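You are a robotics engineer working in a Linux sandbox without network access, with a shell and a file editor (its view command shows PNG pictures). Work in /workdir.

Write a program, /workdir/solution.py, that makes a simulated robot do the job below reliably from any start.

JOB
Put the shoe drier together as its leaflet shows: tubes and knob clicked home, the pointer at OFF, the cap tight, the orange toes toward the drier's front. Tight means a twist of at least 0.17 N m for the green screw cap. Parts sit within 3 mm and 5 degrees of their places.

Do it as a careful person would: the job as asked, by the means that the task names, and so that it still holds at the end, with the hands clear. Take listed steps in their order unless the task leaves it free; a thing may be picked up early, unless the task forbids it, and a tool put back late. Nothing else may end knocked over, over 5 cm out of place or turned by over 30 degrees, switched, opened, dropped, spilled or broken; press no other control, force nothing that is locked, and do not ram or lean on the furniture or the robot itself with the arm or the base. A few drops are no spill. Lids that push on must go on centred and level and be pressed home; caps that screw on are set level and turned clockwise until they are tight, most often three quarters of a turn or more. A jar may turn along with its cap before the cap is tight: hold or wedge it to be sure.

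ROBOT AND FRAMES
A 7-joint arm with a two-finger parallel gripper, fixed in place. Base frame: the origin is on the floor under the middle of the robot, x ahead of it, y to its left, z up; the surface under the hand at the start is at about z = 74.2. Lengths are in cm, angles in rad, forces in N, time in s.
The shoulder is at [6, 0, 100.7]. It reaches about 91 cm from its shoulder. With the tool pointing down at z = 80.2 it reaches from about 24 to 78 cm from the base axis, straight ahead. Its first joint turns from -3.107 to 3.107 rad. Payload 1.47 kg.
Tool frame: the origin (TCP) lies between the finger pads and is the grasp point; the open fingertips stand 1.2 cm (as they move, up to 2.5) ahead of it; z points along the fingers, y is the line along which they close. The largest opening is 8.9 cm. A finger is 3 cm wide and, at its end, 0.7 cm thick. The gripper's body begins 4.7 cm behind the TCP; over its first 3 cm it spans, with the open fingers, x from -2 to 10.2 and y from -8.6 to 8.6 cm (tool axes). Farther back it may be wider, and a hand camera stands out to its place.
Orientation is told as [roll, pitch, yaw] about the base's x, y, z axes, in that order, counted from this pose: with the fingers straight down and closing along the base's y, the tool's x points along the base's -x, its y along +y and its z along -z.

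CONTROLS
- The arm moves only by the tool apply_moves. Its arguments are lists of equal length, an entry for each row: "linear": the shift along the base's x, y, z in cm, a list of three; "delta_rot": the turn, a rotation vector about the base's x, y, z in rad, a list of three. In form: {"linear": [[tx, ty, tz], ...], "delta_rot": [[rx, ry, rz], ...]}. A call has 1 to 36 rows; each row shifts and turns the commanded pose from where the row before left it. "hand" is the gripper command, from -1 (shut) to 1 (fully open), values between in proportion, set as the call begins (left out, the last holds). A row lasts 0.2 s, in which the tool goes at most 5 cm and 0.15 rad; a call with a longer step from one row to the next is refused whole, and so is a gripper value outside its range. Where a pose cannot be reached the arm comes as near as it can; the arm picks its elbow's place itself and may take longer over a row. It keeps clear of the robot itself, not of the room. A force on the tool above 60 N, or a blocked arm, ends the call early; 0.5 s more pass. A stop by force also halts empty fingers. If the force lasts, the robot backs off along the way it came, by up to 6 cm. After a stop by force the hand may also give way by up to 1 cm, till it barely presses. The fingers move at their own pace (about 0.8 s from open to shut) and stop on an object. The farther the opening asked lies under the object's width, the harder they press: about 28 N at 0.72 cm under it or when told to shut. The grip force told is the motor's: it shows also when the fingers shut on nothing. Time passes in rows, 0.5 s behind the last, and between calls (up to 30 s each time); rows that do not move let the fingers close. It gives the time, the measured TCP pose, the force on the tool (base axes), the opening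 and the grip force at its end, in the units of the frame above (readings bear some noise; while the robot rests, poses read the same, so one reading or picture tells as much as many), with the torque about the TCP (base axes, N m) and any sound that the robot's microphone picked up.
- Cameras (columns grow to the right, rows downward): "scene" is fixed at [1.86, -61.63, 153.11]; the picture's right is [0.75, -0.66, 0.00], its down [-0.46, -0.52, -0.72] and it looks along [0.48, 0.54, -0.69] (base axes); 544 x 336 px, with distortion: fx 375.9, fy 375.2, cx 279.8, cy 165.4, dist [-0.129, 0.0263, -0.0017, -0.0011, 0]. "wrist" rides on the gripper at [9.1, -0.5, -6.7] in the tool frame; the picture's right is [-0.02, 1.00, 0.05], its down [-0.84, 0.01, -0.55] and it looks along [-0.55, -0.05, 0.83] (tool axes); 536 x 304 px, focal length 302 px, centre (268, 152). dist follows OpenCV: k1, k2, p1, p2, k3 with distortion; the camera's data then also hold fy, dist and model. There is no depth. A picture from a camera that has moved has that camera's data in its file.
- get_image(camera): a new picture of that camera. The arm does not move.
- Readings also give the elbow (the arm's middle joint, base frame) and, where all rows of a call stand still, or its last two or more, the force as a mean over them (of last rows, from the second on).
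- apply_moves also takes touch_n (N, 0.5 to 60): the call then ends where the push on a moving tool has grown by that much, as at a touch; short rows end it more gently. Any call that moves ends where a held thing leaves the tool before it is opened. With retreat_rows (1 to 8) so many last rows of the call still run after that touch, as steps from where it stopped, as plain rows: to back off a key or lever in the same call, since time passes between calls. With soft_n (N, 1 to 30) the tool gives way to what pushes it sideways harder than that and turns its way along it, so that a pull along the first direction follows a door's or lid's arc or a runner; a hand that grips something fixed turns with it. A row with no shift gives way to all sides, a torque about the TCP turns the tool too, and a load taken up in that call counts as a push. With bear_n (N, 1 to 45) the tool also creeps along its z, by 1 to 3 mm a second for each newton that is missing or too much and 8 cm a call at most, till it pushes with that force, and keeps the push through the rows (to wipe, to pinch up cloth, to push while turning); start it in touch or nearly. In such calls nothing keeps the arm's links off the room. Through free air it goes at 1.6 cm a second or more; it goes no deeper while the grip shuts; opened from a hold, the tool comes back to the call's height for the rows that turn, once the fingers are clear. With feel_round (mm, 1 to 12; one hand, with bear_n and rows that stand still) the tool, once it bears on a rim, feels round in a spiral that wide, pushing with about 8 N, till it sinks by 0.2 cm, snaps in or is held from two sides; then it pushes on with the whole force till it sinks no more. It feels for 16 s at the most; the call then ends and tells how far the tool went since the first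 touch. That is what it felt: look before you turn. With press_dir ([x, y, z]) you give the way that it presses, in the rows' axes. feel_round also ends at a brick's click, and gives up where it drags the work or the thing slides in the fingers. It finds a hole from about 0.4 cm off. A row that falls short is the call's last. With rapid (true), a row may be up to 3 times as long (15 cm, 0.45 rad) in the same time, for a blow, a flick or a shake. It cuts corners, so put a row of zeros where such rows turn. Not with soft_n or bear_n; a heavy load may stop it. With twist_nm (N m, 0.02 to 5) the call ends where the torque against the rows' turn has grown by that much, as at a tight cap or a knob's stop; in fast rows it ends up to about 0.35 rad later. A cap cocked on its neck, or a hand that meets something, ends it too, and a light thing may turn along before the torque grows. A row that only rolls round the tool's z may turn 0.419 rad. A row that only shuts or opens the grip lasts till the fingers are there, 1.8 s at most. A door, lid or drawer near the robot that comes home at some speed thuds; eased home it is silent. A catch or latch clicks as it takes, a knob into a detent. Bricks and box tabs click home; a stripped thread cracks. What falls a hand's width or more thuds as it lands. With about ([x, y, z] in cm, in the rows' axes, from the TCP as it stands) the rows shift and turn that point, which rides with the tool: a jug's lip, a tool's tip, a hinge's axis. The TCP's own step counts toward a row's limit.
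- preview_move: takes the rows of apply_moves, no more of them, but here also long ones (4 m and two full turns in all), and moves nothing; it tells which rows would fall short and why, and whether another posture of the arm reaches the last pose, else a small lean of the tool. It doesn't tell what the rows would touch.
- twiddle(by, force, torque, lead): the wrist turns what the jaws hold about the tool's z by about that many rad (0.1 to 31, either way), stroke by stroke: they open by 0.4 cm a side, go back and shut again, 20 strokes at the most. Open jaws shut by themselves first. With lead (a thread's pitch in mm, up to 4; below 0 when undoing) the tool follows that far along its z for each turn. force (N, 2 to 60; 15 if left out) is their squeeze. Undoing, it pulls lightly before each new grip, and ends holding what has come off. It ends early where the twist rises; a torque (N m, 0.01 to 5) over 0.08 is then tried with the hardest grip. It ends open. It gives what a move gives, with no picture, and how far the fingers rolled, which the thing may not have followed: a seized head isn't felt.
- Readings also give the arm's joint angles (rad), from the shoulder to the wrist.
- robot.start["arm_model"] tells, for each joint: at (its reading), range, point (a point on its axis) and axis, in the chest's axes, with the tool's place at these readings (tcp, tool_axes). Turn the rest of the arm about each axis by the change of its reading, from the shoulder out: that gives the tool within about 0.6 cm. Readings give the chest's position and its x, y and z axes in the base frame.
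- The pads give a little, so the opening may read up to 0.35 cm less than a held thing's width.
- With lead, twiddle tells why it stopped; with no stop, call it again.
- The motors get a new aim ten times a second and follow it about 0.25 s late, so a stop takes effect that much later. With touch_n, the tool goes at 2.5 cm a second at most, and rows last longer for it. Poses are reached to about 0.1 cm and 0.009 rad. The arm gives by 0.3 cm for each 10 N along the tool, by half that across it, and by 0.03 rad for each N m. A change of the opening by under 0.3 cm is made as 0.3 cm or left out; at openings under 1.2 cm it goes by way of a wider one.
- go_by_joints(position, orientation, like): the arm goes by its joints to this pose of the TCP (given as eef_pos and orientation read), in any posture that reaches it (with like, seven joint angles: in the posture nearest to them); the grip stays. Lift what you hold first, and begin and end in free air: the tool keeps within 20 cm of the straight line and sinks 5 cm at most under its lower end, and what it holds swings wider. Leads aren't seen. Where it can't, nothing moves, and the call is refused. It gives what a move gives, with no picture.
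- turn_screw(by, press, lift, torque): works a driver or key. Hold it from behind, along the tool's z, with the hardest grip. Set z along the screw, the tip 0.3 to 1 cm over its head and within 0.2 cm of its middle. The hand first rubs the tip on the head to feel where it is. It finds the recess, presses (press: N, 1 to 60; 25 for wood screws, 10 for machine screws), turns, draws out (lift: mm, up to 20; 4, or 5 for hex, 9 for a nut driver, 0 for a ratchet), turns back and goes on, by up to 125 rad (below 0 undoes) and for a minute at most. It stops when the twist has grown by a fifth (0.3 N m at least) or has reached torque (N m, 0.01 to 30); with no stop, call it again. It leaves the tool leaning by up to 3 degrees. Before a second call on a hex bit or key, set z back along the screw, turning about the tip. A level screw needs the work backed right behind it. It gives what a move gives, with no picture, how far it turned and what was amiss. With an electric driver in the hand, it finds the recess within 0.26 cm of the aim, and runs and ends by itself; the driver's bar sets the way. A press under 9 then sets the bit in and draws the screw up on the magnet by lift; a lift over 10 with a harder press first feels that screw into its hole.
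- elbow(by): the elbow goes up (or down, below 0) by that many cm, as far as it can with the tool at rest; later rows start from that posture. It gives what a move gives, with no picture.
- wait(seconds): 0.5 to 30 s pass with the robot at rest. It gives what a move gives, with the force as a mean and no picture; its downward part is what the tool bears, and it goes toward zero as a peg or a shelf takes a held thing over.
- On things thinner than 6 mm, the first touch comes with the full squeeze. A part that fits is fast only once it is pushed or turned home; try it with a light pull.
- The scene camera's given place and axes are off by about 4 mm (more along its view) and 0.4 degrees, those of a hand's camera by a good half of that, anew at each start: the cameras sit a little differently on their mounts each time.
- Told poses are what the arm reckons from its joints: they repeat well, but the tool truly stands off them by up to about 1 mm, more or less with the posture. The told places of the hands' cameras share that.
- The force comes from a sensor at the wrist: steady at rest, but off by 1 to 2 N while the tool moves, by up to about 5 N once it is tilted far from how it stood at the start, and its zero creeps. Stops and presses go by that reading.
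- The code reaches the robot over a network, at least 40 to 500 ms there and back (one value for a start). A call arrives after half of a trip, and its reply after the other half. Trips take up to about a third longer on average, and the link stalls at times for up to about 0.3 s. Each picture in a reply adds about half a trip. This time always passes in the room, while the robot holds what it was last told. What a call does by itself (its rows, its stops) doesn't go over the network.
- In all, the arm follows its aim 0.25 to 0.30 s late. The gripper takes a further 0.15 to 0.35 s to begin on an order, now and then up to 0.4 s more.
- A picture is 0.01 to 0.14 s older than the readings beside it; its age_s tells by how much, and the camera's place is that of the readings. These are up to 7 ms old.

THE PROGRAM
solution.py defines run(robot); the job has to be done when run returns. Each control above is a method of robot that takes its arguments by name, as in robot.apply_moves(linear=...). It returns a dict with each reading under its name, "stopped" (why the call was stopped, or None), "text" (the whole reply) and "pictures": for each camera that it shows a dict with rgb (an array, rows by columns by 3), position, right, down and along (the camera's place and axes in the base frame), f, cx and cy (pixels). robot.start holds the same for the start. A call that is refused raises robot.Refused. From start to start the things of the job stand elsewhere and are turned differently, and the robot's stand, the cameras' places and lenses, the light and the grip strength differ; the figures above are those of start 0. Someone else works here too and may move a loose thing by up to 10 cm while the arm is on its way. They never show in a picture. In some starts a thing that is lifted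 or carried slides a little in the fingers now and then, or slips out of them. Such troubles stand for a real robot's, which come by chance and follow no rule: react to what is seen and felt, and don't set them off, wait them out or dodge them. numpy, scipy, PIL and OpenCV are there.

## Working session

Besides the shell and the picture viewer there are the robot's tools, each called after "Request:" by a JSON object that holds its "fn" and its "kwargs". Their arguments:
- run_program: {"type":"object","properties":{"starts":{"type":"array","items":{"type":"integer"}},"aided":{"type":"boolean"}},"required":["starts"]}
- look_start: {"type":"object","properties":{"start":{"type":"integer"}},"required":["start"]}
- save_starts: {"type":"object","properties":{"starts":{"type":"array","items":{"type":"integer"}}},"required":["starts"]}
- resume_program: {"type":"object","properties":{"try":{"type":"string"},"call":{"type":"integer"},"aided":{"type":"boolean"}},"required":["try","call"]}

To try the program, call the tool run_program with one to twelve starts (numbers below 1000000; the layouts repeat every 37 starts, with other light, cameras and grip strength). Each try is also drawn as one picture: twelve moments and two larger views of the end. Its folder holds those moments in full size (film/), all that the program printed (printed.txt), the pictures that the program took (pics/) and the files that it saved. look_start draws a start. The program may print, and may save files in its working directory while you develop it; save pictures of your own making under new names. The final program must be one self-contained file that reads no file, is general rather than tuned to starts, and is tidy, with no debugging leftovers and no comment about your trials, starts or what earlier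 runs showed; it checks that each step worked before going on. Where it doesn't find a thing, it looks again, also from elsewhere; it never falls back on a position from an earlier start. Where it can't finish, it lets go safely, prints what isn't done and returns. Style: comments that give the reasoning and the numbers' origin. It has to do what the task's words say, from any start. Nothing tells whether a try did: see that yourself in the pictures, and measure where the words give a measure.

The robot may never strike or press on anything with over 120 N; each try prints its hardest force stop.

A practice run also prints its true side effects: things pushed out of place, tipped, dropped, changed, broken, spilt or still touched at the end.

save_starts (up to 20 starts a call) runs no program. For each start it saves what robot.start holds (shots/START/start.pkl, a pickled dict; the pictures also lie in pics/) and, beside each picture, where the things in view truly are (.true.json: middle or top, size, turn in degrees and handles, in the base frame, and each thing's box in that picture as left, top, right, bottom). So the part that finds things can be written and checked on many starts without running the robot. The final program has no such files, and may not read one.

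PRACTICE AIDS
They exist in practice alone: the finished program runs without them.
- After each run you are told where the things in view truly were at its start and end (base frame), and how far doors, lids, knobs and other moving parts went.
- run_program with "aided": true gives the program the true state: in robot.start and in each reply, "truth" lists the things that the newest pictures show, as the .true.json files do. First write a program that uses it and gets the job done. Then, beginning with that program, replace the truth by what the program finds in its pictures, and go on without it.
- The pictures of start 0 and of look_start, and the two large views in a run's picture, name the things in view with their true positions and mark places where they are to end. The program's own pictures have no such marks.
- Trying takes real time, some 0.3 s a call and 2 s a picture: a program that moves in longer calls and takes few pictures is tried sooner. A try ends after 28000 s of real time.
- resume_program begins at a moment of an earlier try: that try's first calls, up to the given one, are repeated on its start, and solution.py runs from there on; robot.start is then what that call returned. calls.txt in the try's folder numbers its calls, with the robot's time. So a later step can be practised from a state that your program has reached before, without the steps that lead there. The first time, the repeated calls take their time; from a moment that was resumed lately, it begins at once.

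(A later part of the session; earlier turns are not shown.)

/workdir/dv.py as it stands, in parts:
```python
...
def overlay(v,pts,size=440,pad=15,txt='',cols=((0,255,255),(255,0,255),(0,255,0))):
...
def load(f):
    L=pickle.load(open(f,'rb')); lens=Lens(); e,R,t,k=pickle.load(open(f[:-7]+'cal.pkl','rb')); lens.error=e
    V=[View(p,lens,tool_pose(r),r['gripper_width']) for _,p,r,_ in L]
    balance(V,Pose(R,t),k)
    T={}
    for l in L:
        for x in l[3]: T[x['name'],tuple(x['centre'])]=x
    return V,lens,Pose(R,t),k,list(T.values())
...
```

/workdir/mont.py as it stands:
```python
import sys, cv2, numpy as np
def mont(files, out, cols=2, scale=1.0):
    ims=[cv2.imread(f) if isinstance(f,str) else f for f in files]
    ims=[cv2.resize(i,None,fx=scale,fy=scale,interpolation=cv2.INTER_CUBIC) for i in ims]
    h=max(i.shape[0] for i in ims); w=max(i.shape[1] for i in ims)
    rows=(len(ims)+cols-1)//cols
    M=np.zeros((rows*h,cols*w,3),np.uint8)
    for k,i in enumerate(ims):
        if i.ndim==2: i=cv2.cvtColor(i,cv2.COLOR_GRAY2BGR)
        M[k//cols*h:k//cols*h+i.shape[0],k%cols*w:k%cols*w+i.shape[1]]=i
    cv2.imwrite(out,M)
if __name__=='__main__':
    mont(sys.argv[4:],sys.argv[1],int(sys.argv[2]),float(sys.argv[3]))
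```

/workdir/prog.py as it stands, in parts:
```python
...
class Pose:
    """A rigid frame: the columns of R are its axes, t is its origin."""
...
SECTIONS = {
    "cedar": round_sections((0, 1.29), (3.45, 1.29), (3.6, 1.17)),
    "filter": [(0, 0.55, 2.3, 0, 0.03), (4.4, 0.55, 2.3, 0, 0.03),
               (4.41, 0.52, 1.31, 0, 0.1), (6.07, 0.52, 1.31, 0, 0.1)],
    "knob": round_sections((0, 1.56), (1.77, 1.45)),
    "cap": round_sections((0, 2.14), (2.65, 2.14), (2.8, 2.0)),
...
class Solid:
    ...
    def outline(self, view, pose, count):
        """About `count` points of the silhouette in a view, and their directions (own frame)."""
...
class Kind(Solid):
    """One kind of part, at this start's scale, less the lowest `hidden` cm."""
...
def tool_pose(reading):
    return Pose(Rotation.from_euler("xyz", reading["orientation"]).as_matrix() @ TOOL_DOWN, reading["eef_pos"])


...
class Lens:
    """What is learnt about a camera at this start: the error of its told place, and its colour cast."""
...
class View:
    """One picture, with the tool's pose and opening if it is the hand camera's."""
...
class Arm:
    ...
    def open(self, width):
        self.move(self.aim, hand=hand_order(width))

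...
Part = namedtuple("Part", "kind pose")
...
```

```bash
cd /workdir && grep '^#' runs/008_start21/trace.txt | cut -c1-110 | head -95
```

```text
# found 12 1.003
# PLAN cedar 0.213 0.000 0.000
# refit cedar 0.912 [0.009 0.044 0.   ]
# grip 2.610 2.572
# held 0.577 41 [ 0.145 -0.103  0.033] [ 0.007 -0.066 -0.   ] [0.059 0.038 0.028 0.012 0.021 0.   ]
# base True [-0.016 -0.025  0.   ] 0.002 miss 2.454
# held 0.726 53 [0.06  0.013 0.014] [ 0.001 -0.019  0.   ] [0.049 0.038 0.028 0.012 0.014 0.   ]
# base True [-0.015  0.002  0.   ] -0.000 miss 0.053
# held 0.814 57 [-0.07   0.059  0.006] [-0.004 -0.01  -0.   ] [0.047 0.036 0.028 0.011 0.014 0.   ]
# base True [0.002 0.004 0.   ] 0.000 miss 0.061
# held 0.855 59 [0.038 0.006 0.003] [-0.     0.001 -0.   ] [0.048 0.039 0.028 0.012 0.013 0.   ]
# base True [-0.009 -0.012  0.   ] -0.000 miss 0.046
# down 1.206 0.800 -1.450
# feel -1.002
# bear -1.072
# after True [-0.004  0.011  0.   ] 0.000
# PLAN filter 1.405 0.000 0.000
# refit filter 0.831 [-0.027 -0.109  0.   ]
# grip 1.210 1.043
# held 1.000 33 [-0.168  0.009 -0.01 ] [-0.005 -0.003 -0.004] [0.068 0.056 0.028 0.008 0.015 0.025]
# base True [0.06  0.074 0.   ] -0.001 miss 2.454
# held 0.727 24 [-0.161  0.009 -0.012] [0.001 0.001 0.001] [0.076 0.057 0.029 0.009 0.028 0.026]
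# base True [-0.016 -0.018  0.   ] 0.000 miss 0.153
# held 0.719 23 [-0.017 -0.005 -0.006] [-0.     0.004 -0.001] [0.08  0.057 0.029 0.01  0.027 0.026]
# base True [0.011 0.01  0.   ] -0.000 miss 0.090
# held 0.742 23 [-0.002 -0.017 -0.007] [ 0.001  0.008 -0.002] [0.082 0.057 0.028 0.012 0.019 0.026]
# base True [-0.008 -0.016  0.   ] -0.000 miss 0.071
# down 0.011 0 -4.000
# feel -4.060
# bear -4.070
# after True [-0.003  0.018 -0.   ] 0.000
# PLAN knob 2.494 0.000 0.000
# refit knob 0.835 [-0.005  0.074  0.   ]
# grip 3.120 3.033
# held 1.000 69 [ 0.063 -0.08   0.01 ] [ 0.002 -0.003 -0.   ] [0.027 0.027 0.025 0.017 0.019 0.   ]
# base True [ 0.027 -0.048  0.   ] -0.000 miss 2.468
# held 0.986 68 [-0.063  0.051 -0.   ] [-0.004 -0.001  0.   ] [0.027 0.027 0.024 0.018 0.019 0.   ]
# base True [-0.025  0.003  0.   ] 0.000 miss 0.025
# down 0.169 1.100 0.080
# bear 15 0.059 0
# bear 30 -0.409 0
# bear 45 -0.409 0
# after True [ 0.032 -0.017  0.   ] -0.001
# PLAN cap 0.250 0.000 0.000
# refit cap 0.958 [-0.034  0.098  0.   ]
# grip 4.330 4.259
# held 0.987 74 [ 0.162 -0.072  0.018] [0.003 0.014 0.   ] [0.025 0.03  0.021 0.016 0.016 0.   ]
# base True [-0.046  0.018  0.   ] -0.000 miss 2.584
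# held 0.947 71 [-0.071  0.06  -0.035] [-0.003 -0.026 -0.   ] [0.029 0.032 0.021 0.016 0.019 0.   ]
# base True [ 0.014 -0.009 -0.   ] -0.001 miss 0.177
# held 0.973 73 [-0.061  0.025 -0.031] [-0.   -0.01 -0.  ] [0.028 0.032 0.021 0.017 0.019 0.   ]
# base True [-0.008 -0.033  0.   ] 0.001 miss 0.092
# held 0.973 72 [ 0.035 -0.055 -0.011] [ 0.003  0.004 -0.   ] [0.027 0.031 0.021 0.017 0.018 0.   ]
# base True [ 0.003  0.04  -0.   ] -0.000 miss 0.079
# down 0.474 0.800 0
# stroke 0.386 None
# stroke 0.286 None
# stroke 0.097 stopped in row 23: the torque grew by the amount asked; the commanded pose is now the measured 
# after True [-0.013 -0.083 -0.   ] -0.002
# PLAN short tube 0.482 0.000 0.000
# refit short tube 0.713 [-0.064  0.104  0.   ]
# grip 2.650 2.608
# held 0.958 23 [-0.162  0.017  0.001] [-0.004 -0.008  0.001] [0.114 0.049 0.03  0.01  0.023 0.027]
# base True [-0.061  0.038  0.   ] 0.001 miss 2.544
# held 0.964 27 [ 0.356 -0.011  0.006] [ 0.002  0.023 -0.003] [0.112 0.025 0.03  0.006 0.022 0.026]
# base True [-0.04   0.014  0.   ] 0.002 miss 0.390
# held 0.714 20 [ 0.404  0.079 -0.006] [-0.006  0.03   0.005] [0.115 0.048 0.03  0.011 0.024 0.025]
# base True [0.041 0.021 0.   ] 0.005 miss 0.437
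# held 0.719 23 [ 0.36   0.108 -0.019] [-0.017  0.024  0.009] [0.112 0.031 0.03  0.008 0.024 0.023]
# base True [ 0.001 -0.007  0.   ] -0.000 miss 0.400
# down -0.099 0 -2.400
# feel -0.096
# bear 15 -0.116 0
# bear 30 -0.912 0
# bear 45 -2.509 0
# after True [ 0.025 -0.012 -0.   ] -0.007
# PLAN short tube 1.506 0.524 7.500
# refit short tube 0.713 [-0.035  0.178 -0.   ]
# grip 2.610 2.608
# held 1.000 20 [-0.245  0.024 -0.017] [-0.005 -0.018 -0.004] [0.123 0.023 0.03  0.005 0.022 0.026]
# base True [0.104 0.003 0.   ] -0.002 miss 2.556
# held 0.962 25 [ 0.309 -0.06   0.032] [ 0.003  0.025 -0.004] [0.109 0.018 0.029 0.004 0.02  0.026]
# base True [0.014 0.026 0.   ] -0.002 miss 0.299
# held 0.783 18 [ 0.315 -0.058  0.021] [ 0.002  0.026 -0.003] [0.122 0.053 0.03  0.012 0.023 0.026]
# base True [ 0.026 -0.037  0.   ] 0.003 miss 0.341
# held 0.720 18 [ 0.341 -0.068  0.011] [ 0.001  0.026 -0.01 ] [0.12  0.051 0.03  0.012 0.023 0.026]
# base True [-0.02   0.018  0.   ] 0.000 miss 0.358
# down -0.078 0 -2.400
# feel -0.223
# bear 15 -0.344 0
# bear 30 -1.711 0
# bear 45 -4.218 0
# after True [-0.055 -0.027  0.   ] -0.008
# PLAN long tube 0.172 0.000 0.000
# refit long tube 0.707 [ 0.027 -0.013  0.   ]
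```

```bash
cd /workdir && cat >> dv.py <<'E'
class Rec: pass
def loadrun(d):
    L=pickle.load(open(f'runs/{d}/log.pkl','rb')); lens=Lens(); e=[l['lens'] for l in L if l['lens']][-1]; lens.error,lens.gain=e; out=[]
    k=[l['base'][2] for l in L if l['base']][-1]; K={n:Kind(n,k) for n in SECTIONS}
    for i,l in enumerate(L):
        r=Rec(); p=dict(l['pic']); p['rgb']=cv2.imdecode(p['rgb'],1); r.i=i; r.n=l['n']; r.k=k; r.K=K; r.reading=l['reading']; r.truth=l['truth']
        r.v=View(p,Lens()) if p['rgb'].shape[0]==336 else View(p,lens,tool_pose(l['reading']),l['reading']['gripper_width'])
        r.held=l['held'] and Part(K[l['held'][0]],Pose(*l['held'][1:])); r.base=l['base'] and Pose(*l['base'][:2]); r.parts=[Part(K[n],Pose(R,t)) for n,R,t in l['parts'] or []]
        out.append(r)
    return out
E
cat > t6.py <<'E'
from dv import *
R=loadrun(sys.argv[1]); ims=[]
for a,r,b in zip(R,R[1:],R[2:]):
    if r.held and not a.held and b.held:
        kd=r.held.kind; P=b.v.tool@r.held.pose
        ims.append(overlay(b.v,[P(kd.outline(b.v,P,150)[0])],440,30,kd.name))
mont(ims,'v/a.png',4)
E
python3 t6.py 008_start21; grep -n -A12 "down 0.169" runs/008_start21/trace.txt | cut -c1-260;  grep -n -i "click\|sound\|thud" runs/008_start*/trace.txt | sed 's/p=.*ez=//' | cut -c1-250 | head -20
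```

```text
150:# down 0.169 1.100 0.080
151-  112 apply {'bear_n': 15} t=185.1 p=[56.14, -0.89, 82.15] o=[0.005, 0.005, -2.3] F=[-6.6, 0.0, 15.3] mF=[-5.99, -0.1, 13.69] T=[-0.02, 0.14, -0.01] w=3.12 j7=-0.862 ez=127.11  
152-# bear 15 0.059 0
153-  113 apply {'bear_n': 30} t=186.8 p=[56.16, -0.83, 81.68] o=[0.002, 0.004, -2.295] F=[0.5, 0.2, 1.0] mF=[-8.25, 0.69, 19.13] T=[-0.02, 0.0, 0.01] w=3.12 j7=-0.866 ez=126.9 stopped in row 5: the force on the tool passed its limit at 60 N (the readings are 
154-# bear 30 -0.409 0
155-  114 apply {'bear_n': 45} t=188.2 p=[56.18, -0.82, 81.68] o=[-0.002, 0.002, -2.295] F=[-0.1, 0.4, 0.9] mF=[-7.5, 0.95, 11.63] T=[-0.02, 0.03, 0.02] w=3.12 j7=-0.866 ez=126.9 stopped in row 4: the force on the tool passed its limit at 60 N (the readings ar
156-# bear 45 -0.409 0
157-  115 apply {'bear_n': 1} t=190.1 p=[56.18, -0.82, 81.68] o=[0.0, 0.002, -2.295] F=[0.2, 0.3, 0.5] mF=[-0.22, 0.38, 1.19] T=[-0.03, 0.0, 0.03] w=3.12 j7=-0.866 ez=126.9  ['stops so far: 2, the hardest at 60 N']
158-  116 apply {'hand': -0.09662921348314601} t=191.6 p=[56.17, -0.82, 81.67] o=[-0.002, 0.002, -2.295] F=[0.0, 0.3, 0.0] mF=[0.03, 0.31, 0.17] T=[-0.05, 0.0, -0.01] w=4.02 j7=-0.866 ez=126.9  ['stops so far: 2, the hardest at 60 N']
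159-  117 apply {} t=193.1 p=[56.29, -0.88, 84.24] o=[0.0, 0.003, -2.295] F=[-0.2, 0.2, -0.2] mF=None T=[-0.04, -0.02, -0.01] w=4.02 j7=-0.867 ez=127.49  ['stops so far: 2, the hardest at 60 N']
160-  118 apply {'hand': 0.348314606741573} t=194.8 p=[56.19, -0.84, 84.21] o=[0.0, 0.002, -2.295] F=[-0.2, 0.2, -0.2] mF=[-0.17, 0.29, -0.07] T=[-0.04, -0.02, -0.01] w=6.01 j7=-0.866 ez=127.6  ['stops so far: 2, the hardest at 60 N']
161-  119 look[36]
162-# after True [ 0.032 -0.017  0.   ] -0.001
runs/008_start21/trace.txt:396:  271 apply {} t=506.3 127.41  ['heard: thud', 'stops so far: 2, the hardest at 60 N']
```

View /workdir/v/a.png

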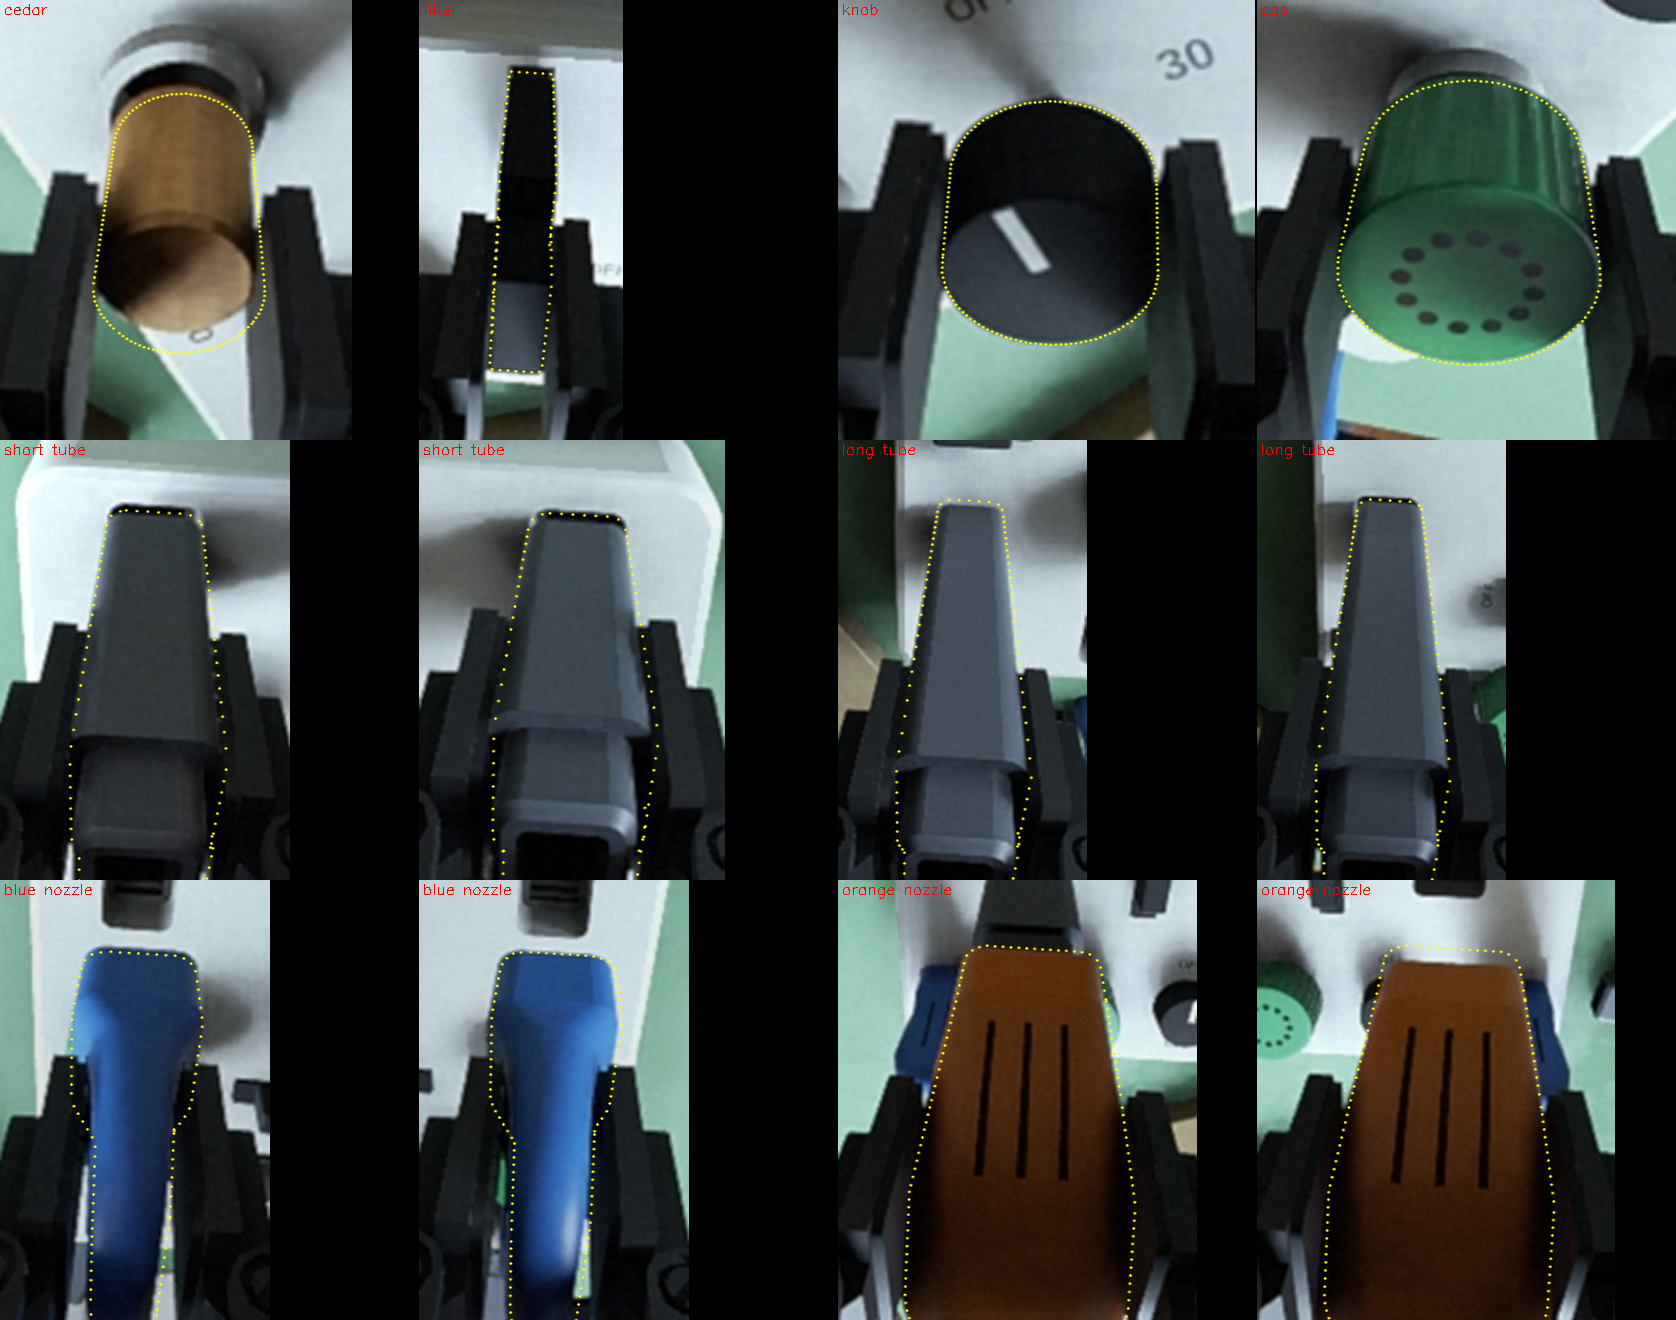

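```bash
cd /workdir && for s in 13 24 21; do echo == $s; grep '^#' runs/008_start$s/trace.txt | grep -v "# held\|# base\|# after\|# refit" | cut -c3-40 | tr '\n' ';' | sed 's/PLAN/\n/g'; done; echo; grep -B1 "# stroke" runs/008_start*/trace.txt | grep apply | cut -c6-230; grep -B1 -A3 -n "# down -[12]" runs/008_start24/trace.txt | cut -c1-300
```

```text
== 13
found 12 1.038;
 cedar 0.148 0.000 0.000;grip 2.680 2.671;down 0.677 0.800 -1.450;feel -1.376;bear -1.376;
 filter 1.381 0.000 0.000;grip 1.230 1.080;down -0.167 0 -4.000;feel -4.001;bear -4.001;
 knob 2.534 0.000 0.000;grip 3.190 3.159;down 0.148 1.100 0.080;bear 15 0.109 0;bear 30 -0.228 0;bear 45 -0.392 0;
 cap 0.171 0.000 0.000;grip 4.450 4.429;down 0.919 0.800 0;feel 0.515;stroke 0.373 None;stroke 0.102 None;stroke -0.091 None;stroke -0.311 stopped in row 21: the t;
 short tube 0.328 0.000 0.000;grip 2.680 2.699;down 0.829 0 -2.400;feel 0.833;bear 15 0.833 0;bear 30 0.817 0;bear 45 0.788 0;
 short tube 1.184 0.000 0.000;grip 2.680 2.699;down -0.083 0 -2.400;feel -0.101;bear 15 -0.131 0;bear 30 -0.183 0;bear 45 -1.420 0;
 long tube 0.112 0.000 0.000;grip 2.680 2.699;down -0.129 0 -2.400;feel -0.138;bear 15 -0.175 0;bear 30 -0.202 0;bear 45 -0.504 0;
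 long tube 0.109 0.000 0.000;grip 2.720 2.699;down -0.226 0 -2.400;bear 15 -2.279 0;bear 30 -2.403 0;bear 45 -2.403 0;
 blue nozzle 0.288 0.000 0.000;grip 1.990 1.538;down 3.589 6.600 5.000;bear 0.757;
 blue nozzle 2.174 2.094 30.000;grip 2.280 1.590;TROUBLE the fingers did not close on t;
 orange nozzle 0.142 0.000 0.000;grip 4.640 4.633;down 8.568 11.600 10.000;bear 5.725;
 orange nozzle 3.570 2.547 15.000;grip 4.770 4.633;down 11.679 11.600 10.000;feel 11.703;bear 11.723;cpu 20.842;== 24
found 12 1.046;
 cedar 0.136 0.000 0.000;grip 2.720 2.695;down -1.352 0.800 -1.450;bear -1.389;
 filter 1.325 0.000 0.000;grip 1.250 1.088;down -0.017 0 -4.000;feel -0.008;bear -0.014;
 knob 2.231 0.000 0.000;TROUBLE the knob is no longer where it;
 cap 0.085 0.000 0.000;grip 4.450 4.450;down 0.583 0.800 0;stroke 0.440 None;stroke 0.353 None;stroke 0.229 None;stroke 0.248 stopped in row 11: the to;
 short tube 0.211 0.000 0.000;grip 2.720 2.719;down -0.112 0 -2.400;feel -0.103;bear 15 -0.125 0;bear 30 -0.316 0;bear 45 -3.299 0;
 short tube 0.684 0.000 0.000;grip 2.720 2.719;down -0.064 0 -2.400;feel -0.088;bear 15 -0.089 0;bear 30 -0.410 0;bear 45 -3.715 0;
 long tube 0.281 0.000 0.000;grip 2.720 2.719;down -0.110 0 -2.400;feel -0.128;bear 15 -0.127 0;bear 30 -0.127 0;bear 45 -2.413 0;
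 long tube 1.353 1.047 15.000;grip 2.720 2.719;down -0.112 0 -2.400;feel -2.267;bear 15 -2.353 0;bear 30 -2.436 0;bear 45 -4.424 0;
 blue nozzle 0.310 0.000 0.000;TROUBLE stopped in row 12: the force o;
 blue nozzle 0.249 0.000 0.000;TROUBLE stopped in row 12: the force o;
 orange nozzle 0.660 0.000 0.000;grip 4.640 4.668;down 8.614 11.600 10.000;bear 5.975;
 orange nozzle 1.896 1.571 22.500;grip 4.720 4.668;down 10.093 11.600 10.000;bear 10.111;cpu 37.270;== 21
found 12 1.003;
 cedar 0.213 0.000 0.000;grip 2.610 2.572;down 1.206 0.800 -1.450;feel -1.002;bear -1.072;
 filter 1.405 0.000 0.000;grip 1.210 1.043;down 0.011 0 -4.000;feel -4.060;bear -4.070;
 knob 2.494 0.000 0.000;grip 3.120 3.033;down 0.169 1.100 0.080;bear 15 0.059 0;bear 30 -0.409 0;bear 45 -0.409 0;
 cap 0.250 0.000 0.000;grip 4.330 4.259;down 0.474 0.800 0;stroke 0.386 None;stroke 0.286 None;stroke 0.097 stopped in row 23: the to;
 short tube 0.482 0.000 0.000;grip 2.650 2.608;down -0.099 0 -2.400;feel -0.096;bear 15 -0.116 0;bear 30 -0.912 0;bear 45 -2.509 0;
 short tube 1.506 0.524 7.500;grip 2.610 2.608;down -0.078 0 -2.400;feel -0.223;bear 15 -0.344 0;bear 30 -1.711 0;bear 45 -4.218 0;
 long tube 0.172 0.000 0.000;grip 2.610 2.608;down -1.957 0 -2.400;bear 15 -2.346 0;bear 30 -3.095 0;bear 45 -4.920 0;
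 long tube 0.139 0.000 0.000;grip 2.610 2.608;down -0.073 0 -2.400;feel -0.095;bear 15 -0.096 0;bear 30 -0.659 0;bear 45 -2.883 0;
 blue nozzle 0.319 0.000 0.000;grip 1.950 1.513;down 3.509 6.600 5.000;bear 0.428;
 blue nozzle 0.384 0.000 0.000;grip 1.950 1.513;down 3.500 6.600 5.000;bear 0.549;
 orange nozzle 0.164 0.000 0.000;grip 4.490 4.475;down 11.626 11.600 10.000;feel 10.125;bear 10.113;
 orange nozzle 0.103 0.000 0.000;grip 4.490 4.475;down 8.388 11.600 10.000;bear 5.447;cpu 22.358;
008_start13/trace.txt-  146 apply {'bear_n': 12, 'twist_nm': 0.28} t=224.3 p=[35.58, 40.46, 84.68] o=[-0.002, 0.012, -3.037] F=[3.2, 2.1, 11.3] mF=None T=[-0.28, -0.25, 0.04] w=4.45 j7=0.777 ez=127.71  ['stops so far: 1, the 
008_start13/trace.txt-  152 apply {'bear_n': 12, 'twist_nm': 0.28} t=240.5 p=[35.7, 40.29, 84.4] o=[-0.005, 0.005, 2.421] F=[5.4, 2.7, 11.9] mF=None T=[-0.55, 0.15, 0.02] w=4.45 j7=1.593 ez=127.61  ['stops so far: 1, the hard
008_start13/trace.txt-  158 apply {'bear_n': 12, 'twist_nm': 0.28} t=258.1 p=[35.99, 40.01, 84.2] o=[-0.005, 0.005, 2.424] F=[8.0, 4.1, 8.9] mF=None T=[-0.33, 0.04, -0.02] w=4.41 j7=1.595 ez=127.6  ['stops so far: 1, the hard
008_start13/trace.txt-  164 apply {'bear_n': 12, 'twist_nm': 0.28} t=275.3 p=[36.31, 40.15, 83.97] o=[-0.012, 0.012, 2.864] F=[-1.9, 1.6, 1.1] mF=None T=[0.11, -0.04, -0.12] w=4.41 j7=1.176 ez=127.5 stopped in row 21: the tor
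008_start2/trace.txt-  138 apply {'bear_n': 12, 'twist_nm': 0.28} t=238.6 p=[39.97, 41.7, 84.46] o=[-0.002, 0.002, 2.335] F=[-0.5, -4.2, 11.3] mF=None T=[-0.18, 0.09, 0.01] w=4.0 j7=1.604 ez=126.01  ['stops so far: 2, the har
008_start2/trace.txt-  144 apply {'bear_n': 12, 'twist_nm': 0.28} t=255.6 p=[40.3, 41.52, 84.31] o=[0.005, -0.002, 2.423] F=[-5.1, -9.0, 12.4] mF=None T=[-0.19, 0.27, 0.05] w=4.04 j7=1.52 ez=125.91  ['stops so far: 2, the har
008_start2/trace.txt-  150 apply {'bear_n': 12, 'twist_nm': 0.28} t=273.5 p=[40.65, 41.32, 84.27] o=[0.007, -0.002, 2.447] F=[-6.0, -10.3, 12.4] mF=None T=[-0.07, 0.29, 0.13] w=4.04 j7=1.499 ez=125.89  ['stops so far: 2, the 
008_start2/trace.txt-  156 apply {'bear_n': 12, 'twist_nm': 0.28} t=288.0 p=[40.64, 43.07, 84.39] o=[0.007, -0.003, -2.091] F=[-0.2, 0.6, 0.3] mF=None T=[-0.02, -0.05, -0.18] w=4.04 j7=-0.101 ez=125.4 stopped in row 10: the t
008_start21/trace.txt-  141 apply {'bear_n': 12, 'twist_nm': 0.28} t=229.5 p=[50.31, 0.35, 82.85] o=[0.004, 0.023, 1.45] F=[-4.3, -2.0, 12.1] mF=None T=[-0.14, 0.21, -0.02] w=4.33 j7=1.716 ez=128.99  ['stops so far: 2, the ha
008_start21/trace.txt-  147 apply {'bear_n': 12, 'twist_nm': 0.28} t=247.6 p=[50.31, 0.12, 82.75] o=[0.001, 0.025, 1.45] F=[-3.7, -2.2, 12.0] mF=None T=[-0.21, -0.06, 0.01] w=4.33 j7=1.707 ez=129.0  ['stops so far: 2, the har
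008_start21/trace.txt-  153 apply {'bear_n': 12, 'twist_nm': 0.28} t=265.7 p=[50.36, -0.02, 82.56] o=[-0.003, 0.021, 1.702] F=[-0.8, 2.5, -0.1] mF=None T=[0.0, -0.26, -0.12] w=4.29 j7=1.449 ez=129.01 stopped in row 23: the to
008_start24/trace.txt-  118 apply {'bear_n': 12, 'twist_nm': 0.28} t=197.8 p=[35.73, 41.2, 84.37] o=[-0.005, -0.019, 2.4] F=[-3.5, -5.9, 12.2] mF=None T=[-0.08, 0.07, 0.05] w=4.45 j7=1.593 ez=127.3  
008_start24/trace.txt-  124 apply {'bear_n': 12, 'twist_nm': 0.28} t=214.8 p=[35.93, 41.02, 84.28] o=[-0.009, -0.023, 2.464] F=[-3.1, -6.9, 10.4] mF=None T=[-0.07, 0.07, 0.06] w=4.48 j7=1.534 ez=127.41  
008_start24/trace.txt-  130 apply {'bear_n': 12, 'twist_nm': 0.28} t=231.8 p=[36.16, 40.87, 84.15] o=[-0.007, -0.022, 2.489] F=[-4.8, -8.1, 11.0] mF=None T=[-0.02, 0.03, 0.09] w=4.48 j7=1.515 ez=127.3  
008_start24/trace.txt-  136 apply {'bear_n': 12, 'twist_nm': 0.28} t=246.7 p=[36.12, 41.87, 84.17] o=[-0.003, -0.026, -2.059] F=[-0.9, -0.4, 0.1] mF=None T=[0.06, -0.05, -0.31] w=4.45 j7=-0.094 ez=126.79 stopped in row 11: th
72-  60 apply {'touch_n': 5} t=101.7 p=[35.89, 41.2, 84.28] o=[-0.005, 0.047, -0.426] F=[0.2, -0.2, 0.4] mF=None T=[0.02, 0.05, 0.01] w=2.72 j7=-1.815 ez=127.18 stopped in row 14: the force on the tool changed by as much as was asked; the commanded pose now lies on the r ["stopped in row 14: the for
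73:# down -1.352 0.800 -1.450
74-  61 apply {'bear_n': 12} t=103.6 p=[35.91, 41.23, 84.24] o=[-0.009, 0.052, -0.429] F=[-4.8, -4.5, 11.9] mF=[-4.25, -4.26, 11.2] T=[-0.08, 0.12, 0.06] w=2.72 j7=-1.817 ez=127.12  
75-# bear -1.389
76-  62 apply {'bear_n': 1} t=105.3 p=[35.9, 41.16, 84.21] o=[-0.009, 0.052, -0.431] F=[-0.9, 0.4, 0.4] mF=[-0.99, -0.01, 1.99] T=[0.04, 0.09, 0.02] w=2.72 j7=-1.815 ez=127.12  
```

```bash
cd /workdir && ls && wc -l src/*.py && cat build.sh dev.py
```

```text
b1.py
b2.py
ba.py
base9.pkl
build.sh
dev.py
dv.py
exp1.py
kin0.py
lay.py
lf.py
lf2.py
lib0.py
mont.py
pics
prog.py
runs
sh1.py
shots
shp.py
solution.py
src
start0
survey_collect.py
t1.py
t2.py
t3.py
t4.py
t5.py
t6.py
tab.py
v
   95 src/10_geometry.py
  170 src/20_shapes.py
  132 src/30_armmodel.py
  266 src/40_views.py
  198 src/50_finding.py
   85 src/60_arm.py
  161 src/70_bench.py
  103 src/80_grasps.py
  289 src/90_job.py
 1499 total
#!/bin/bash
cd /workdir; cat src/*.py > prog.py; cp prog.py solution.py
if [ "$1" = dev ]; then cat dev.py >> solution.py; fi


# ======== dev hooks ========
import pickle as _pk, traceback as _tb, time as _tm
np.set_printoptions(precision=3, suppress=True, linewidth=220)
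_LOG = []; _TXT = []; _ST = {}
_SKIP = ('time','eef_pos','orientation','wrist_force','torque','gripper_width','grasp_force','joint angles','elbow','chest position','chest axes',"joints allow a turn about the tool's z of",'mean force','stopped')
def note(*w):
    _TXT.append('# ' + ' '.join('%.3f' % x if isinstance(x, (float, np.floating)) else str(x) for x in w))
class _Spy:
    def __init__(s, r): s._r = r; s.start = r.start; s.Refused = r.Refused; s.last = r.start; s.n = 0
    def __getattr__(s, name):
        def call(**kw):
            try: r = getattr(s._r, name)(**kw)
            except s._r.Refused as e:
                _TXT.append('# REFUSED %s %s %s' % (name, e, kw if name != 'apply_moves' else '')); raise
            s.n += 1
            if name == 'get_image':
                j = _ST.get('job'); b = j and j.bench
                p = dict(r['pictures'][kw['camera']]); p['rgb'] = cv2.imencode('.png', p['rgb'])[1]
                _LOG.append(dict(n=s.n, pic=p, reading={k: v for k, v in s.last.items() if k not in ('pictures', 'truth')}, truth=r.get('truth'),
                                 held=j and j.held and (j.held.kind.name, j.held.pose.R, j.held.pose.t), base=b and (b.base.R, b.base.t, b.scale),
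                                 parts=b and [(k.name, q.R, q.t) for k, q in b.parts()], lens=j and (j.arm.lens.error.copy(), j.arm.lens.gain.copy())))
                _TXT.append('  %d look[%d]' % (s.n, len(_LOG) - 1))
            elif 'eef_pos' in r:
                s.last = r
                ex = [l for l in r['text'].split('\n') if l.split(':')[0] not in _SKIP]
                _TXT.append('  %d %s %s t=%s p=%s o=%s F=%s mF=%s T=%s w=%s j7=%s ez=%s %s %s' % (s.n, name[:5], {k: v for k, v in kw.items() if np.ndim(v) == 0}, r['time'], r['eef_pos'], r['orientation'], r['wrist_force'], r.get('mean force'), r['torque'], r['gripper_width'], r['joint angles'][6], r['elbow'][2], (r['stopped'] or '')[:110], ex or ''))
            return r
        return call
_run = run; _init = Job.__init__
def _i(self, robot):
    _init(self, robot); _ST['job'] = self
Job.__init__ = _i
def run(robot):
    t0 = _tm.process_time()
    try: _run(_Spy(robot))
    except Exception: print(_tb.format_exc()[-700:]); _TXT.append(_tb.format_exc())
    note('cpu', _tm.process_time() - t0)
    open('trace.txt', 'w').write('\n'.join(_TXT) + '\n'); _pk.dump(_LOG, open('log.pkl', 'wb'))
```

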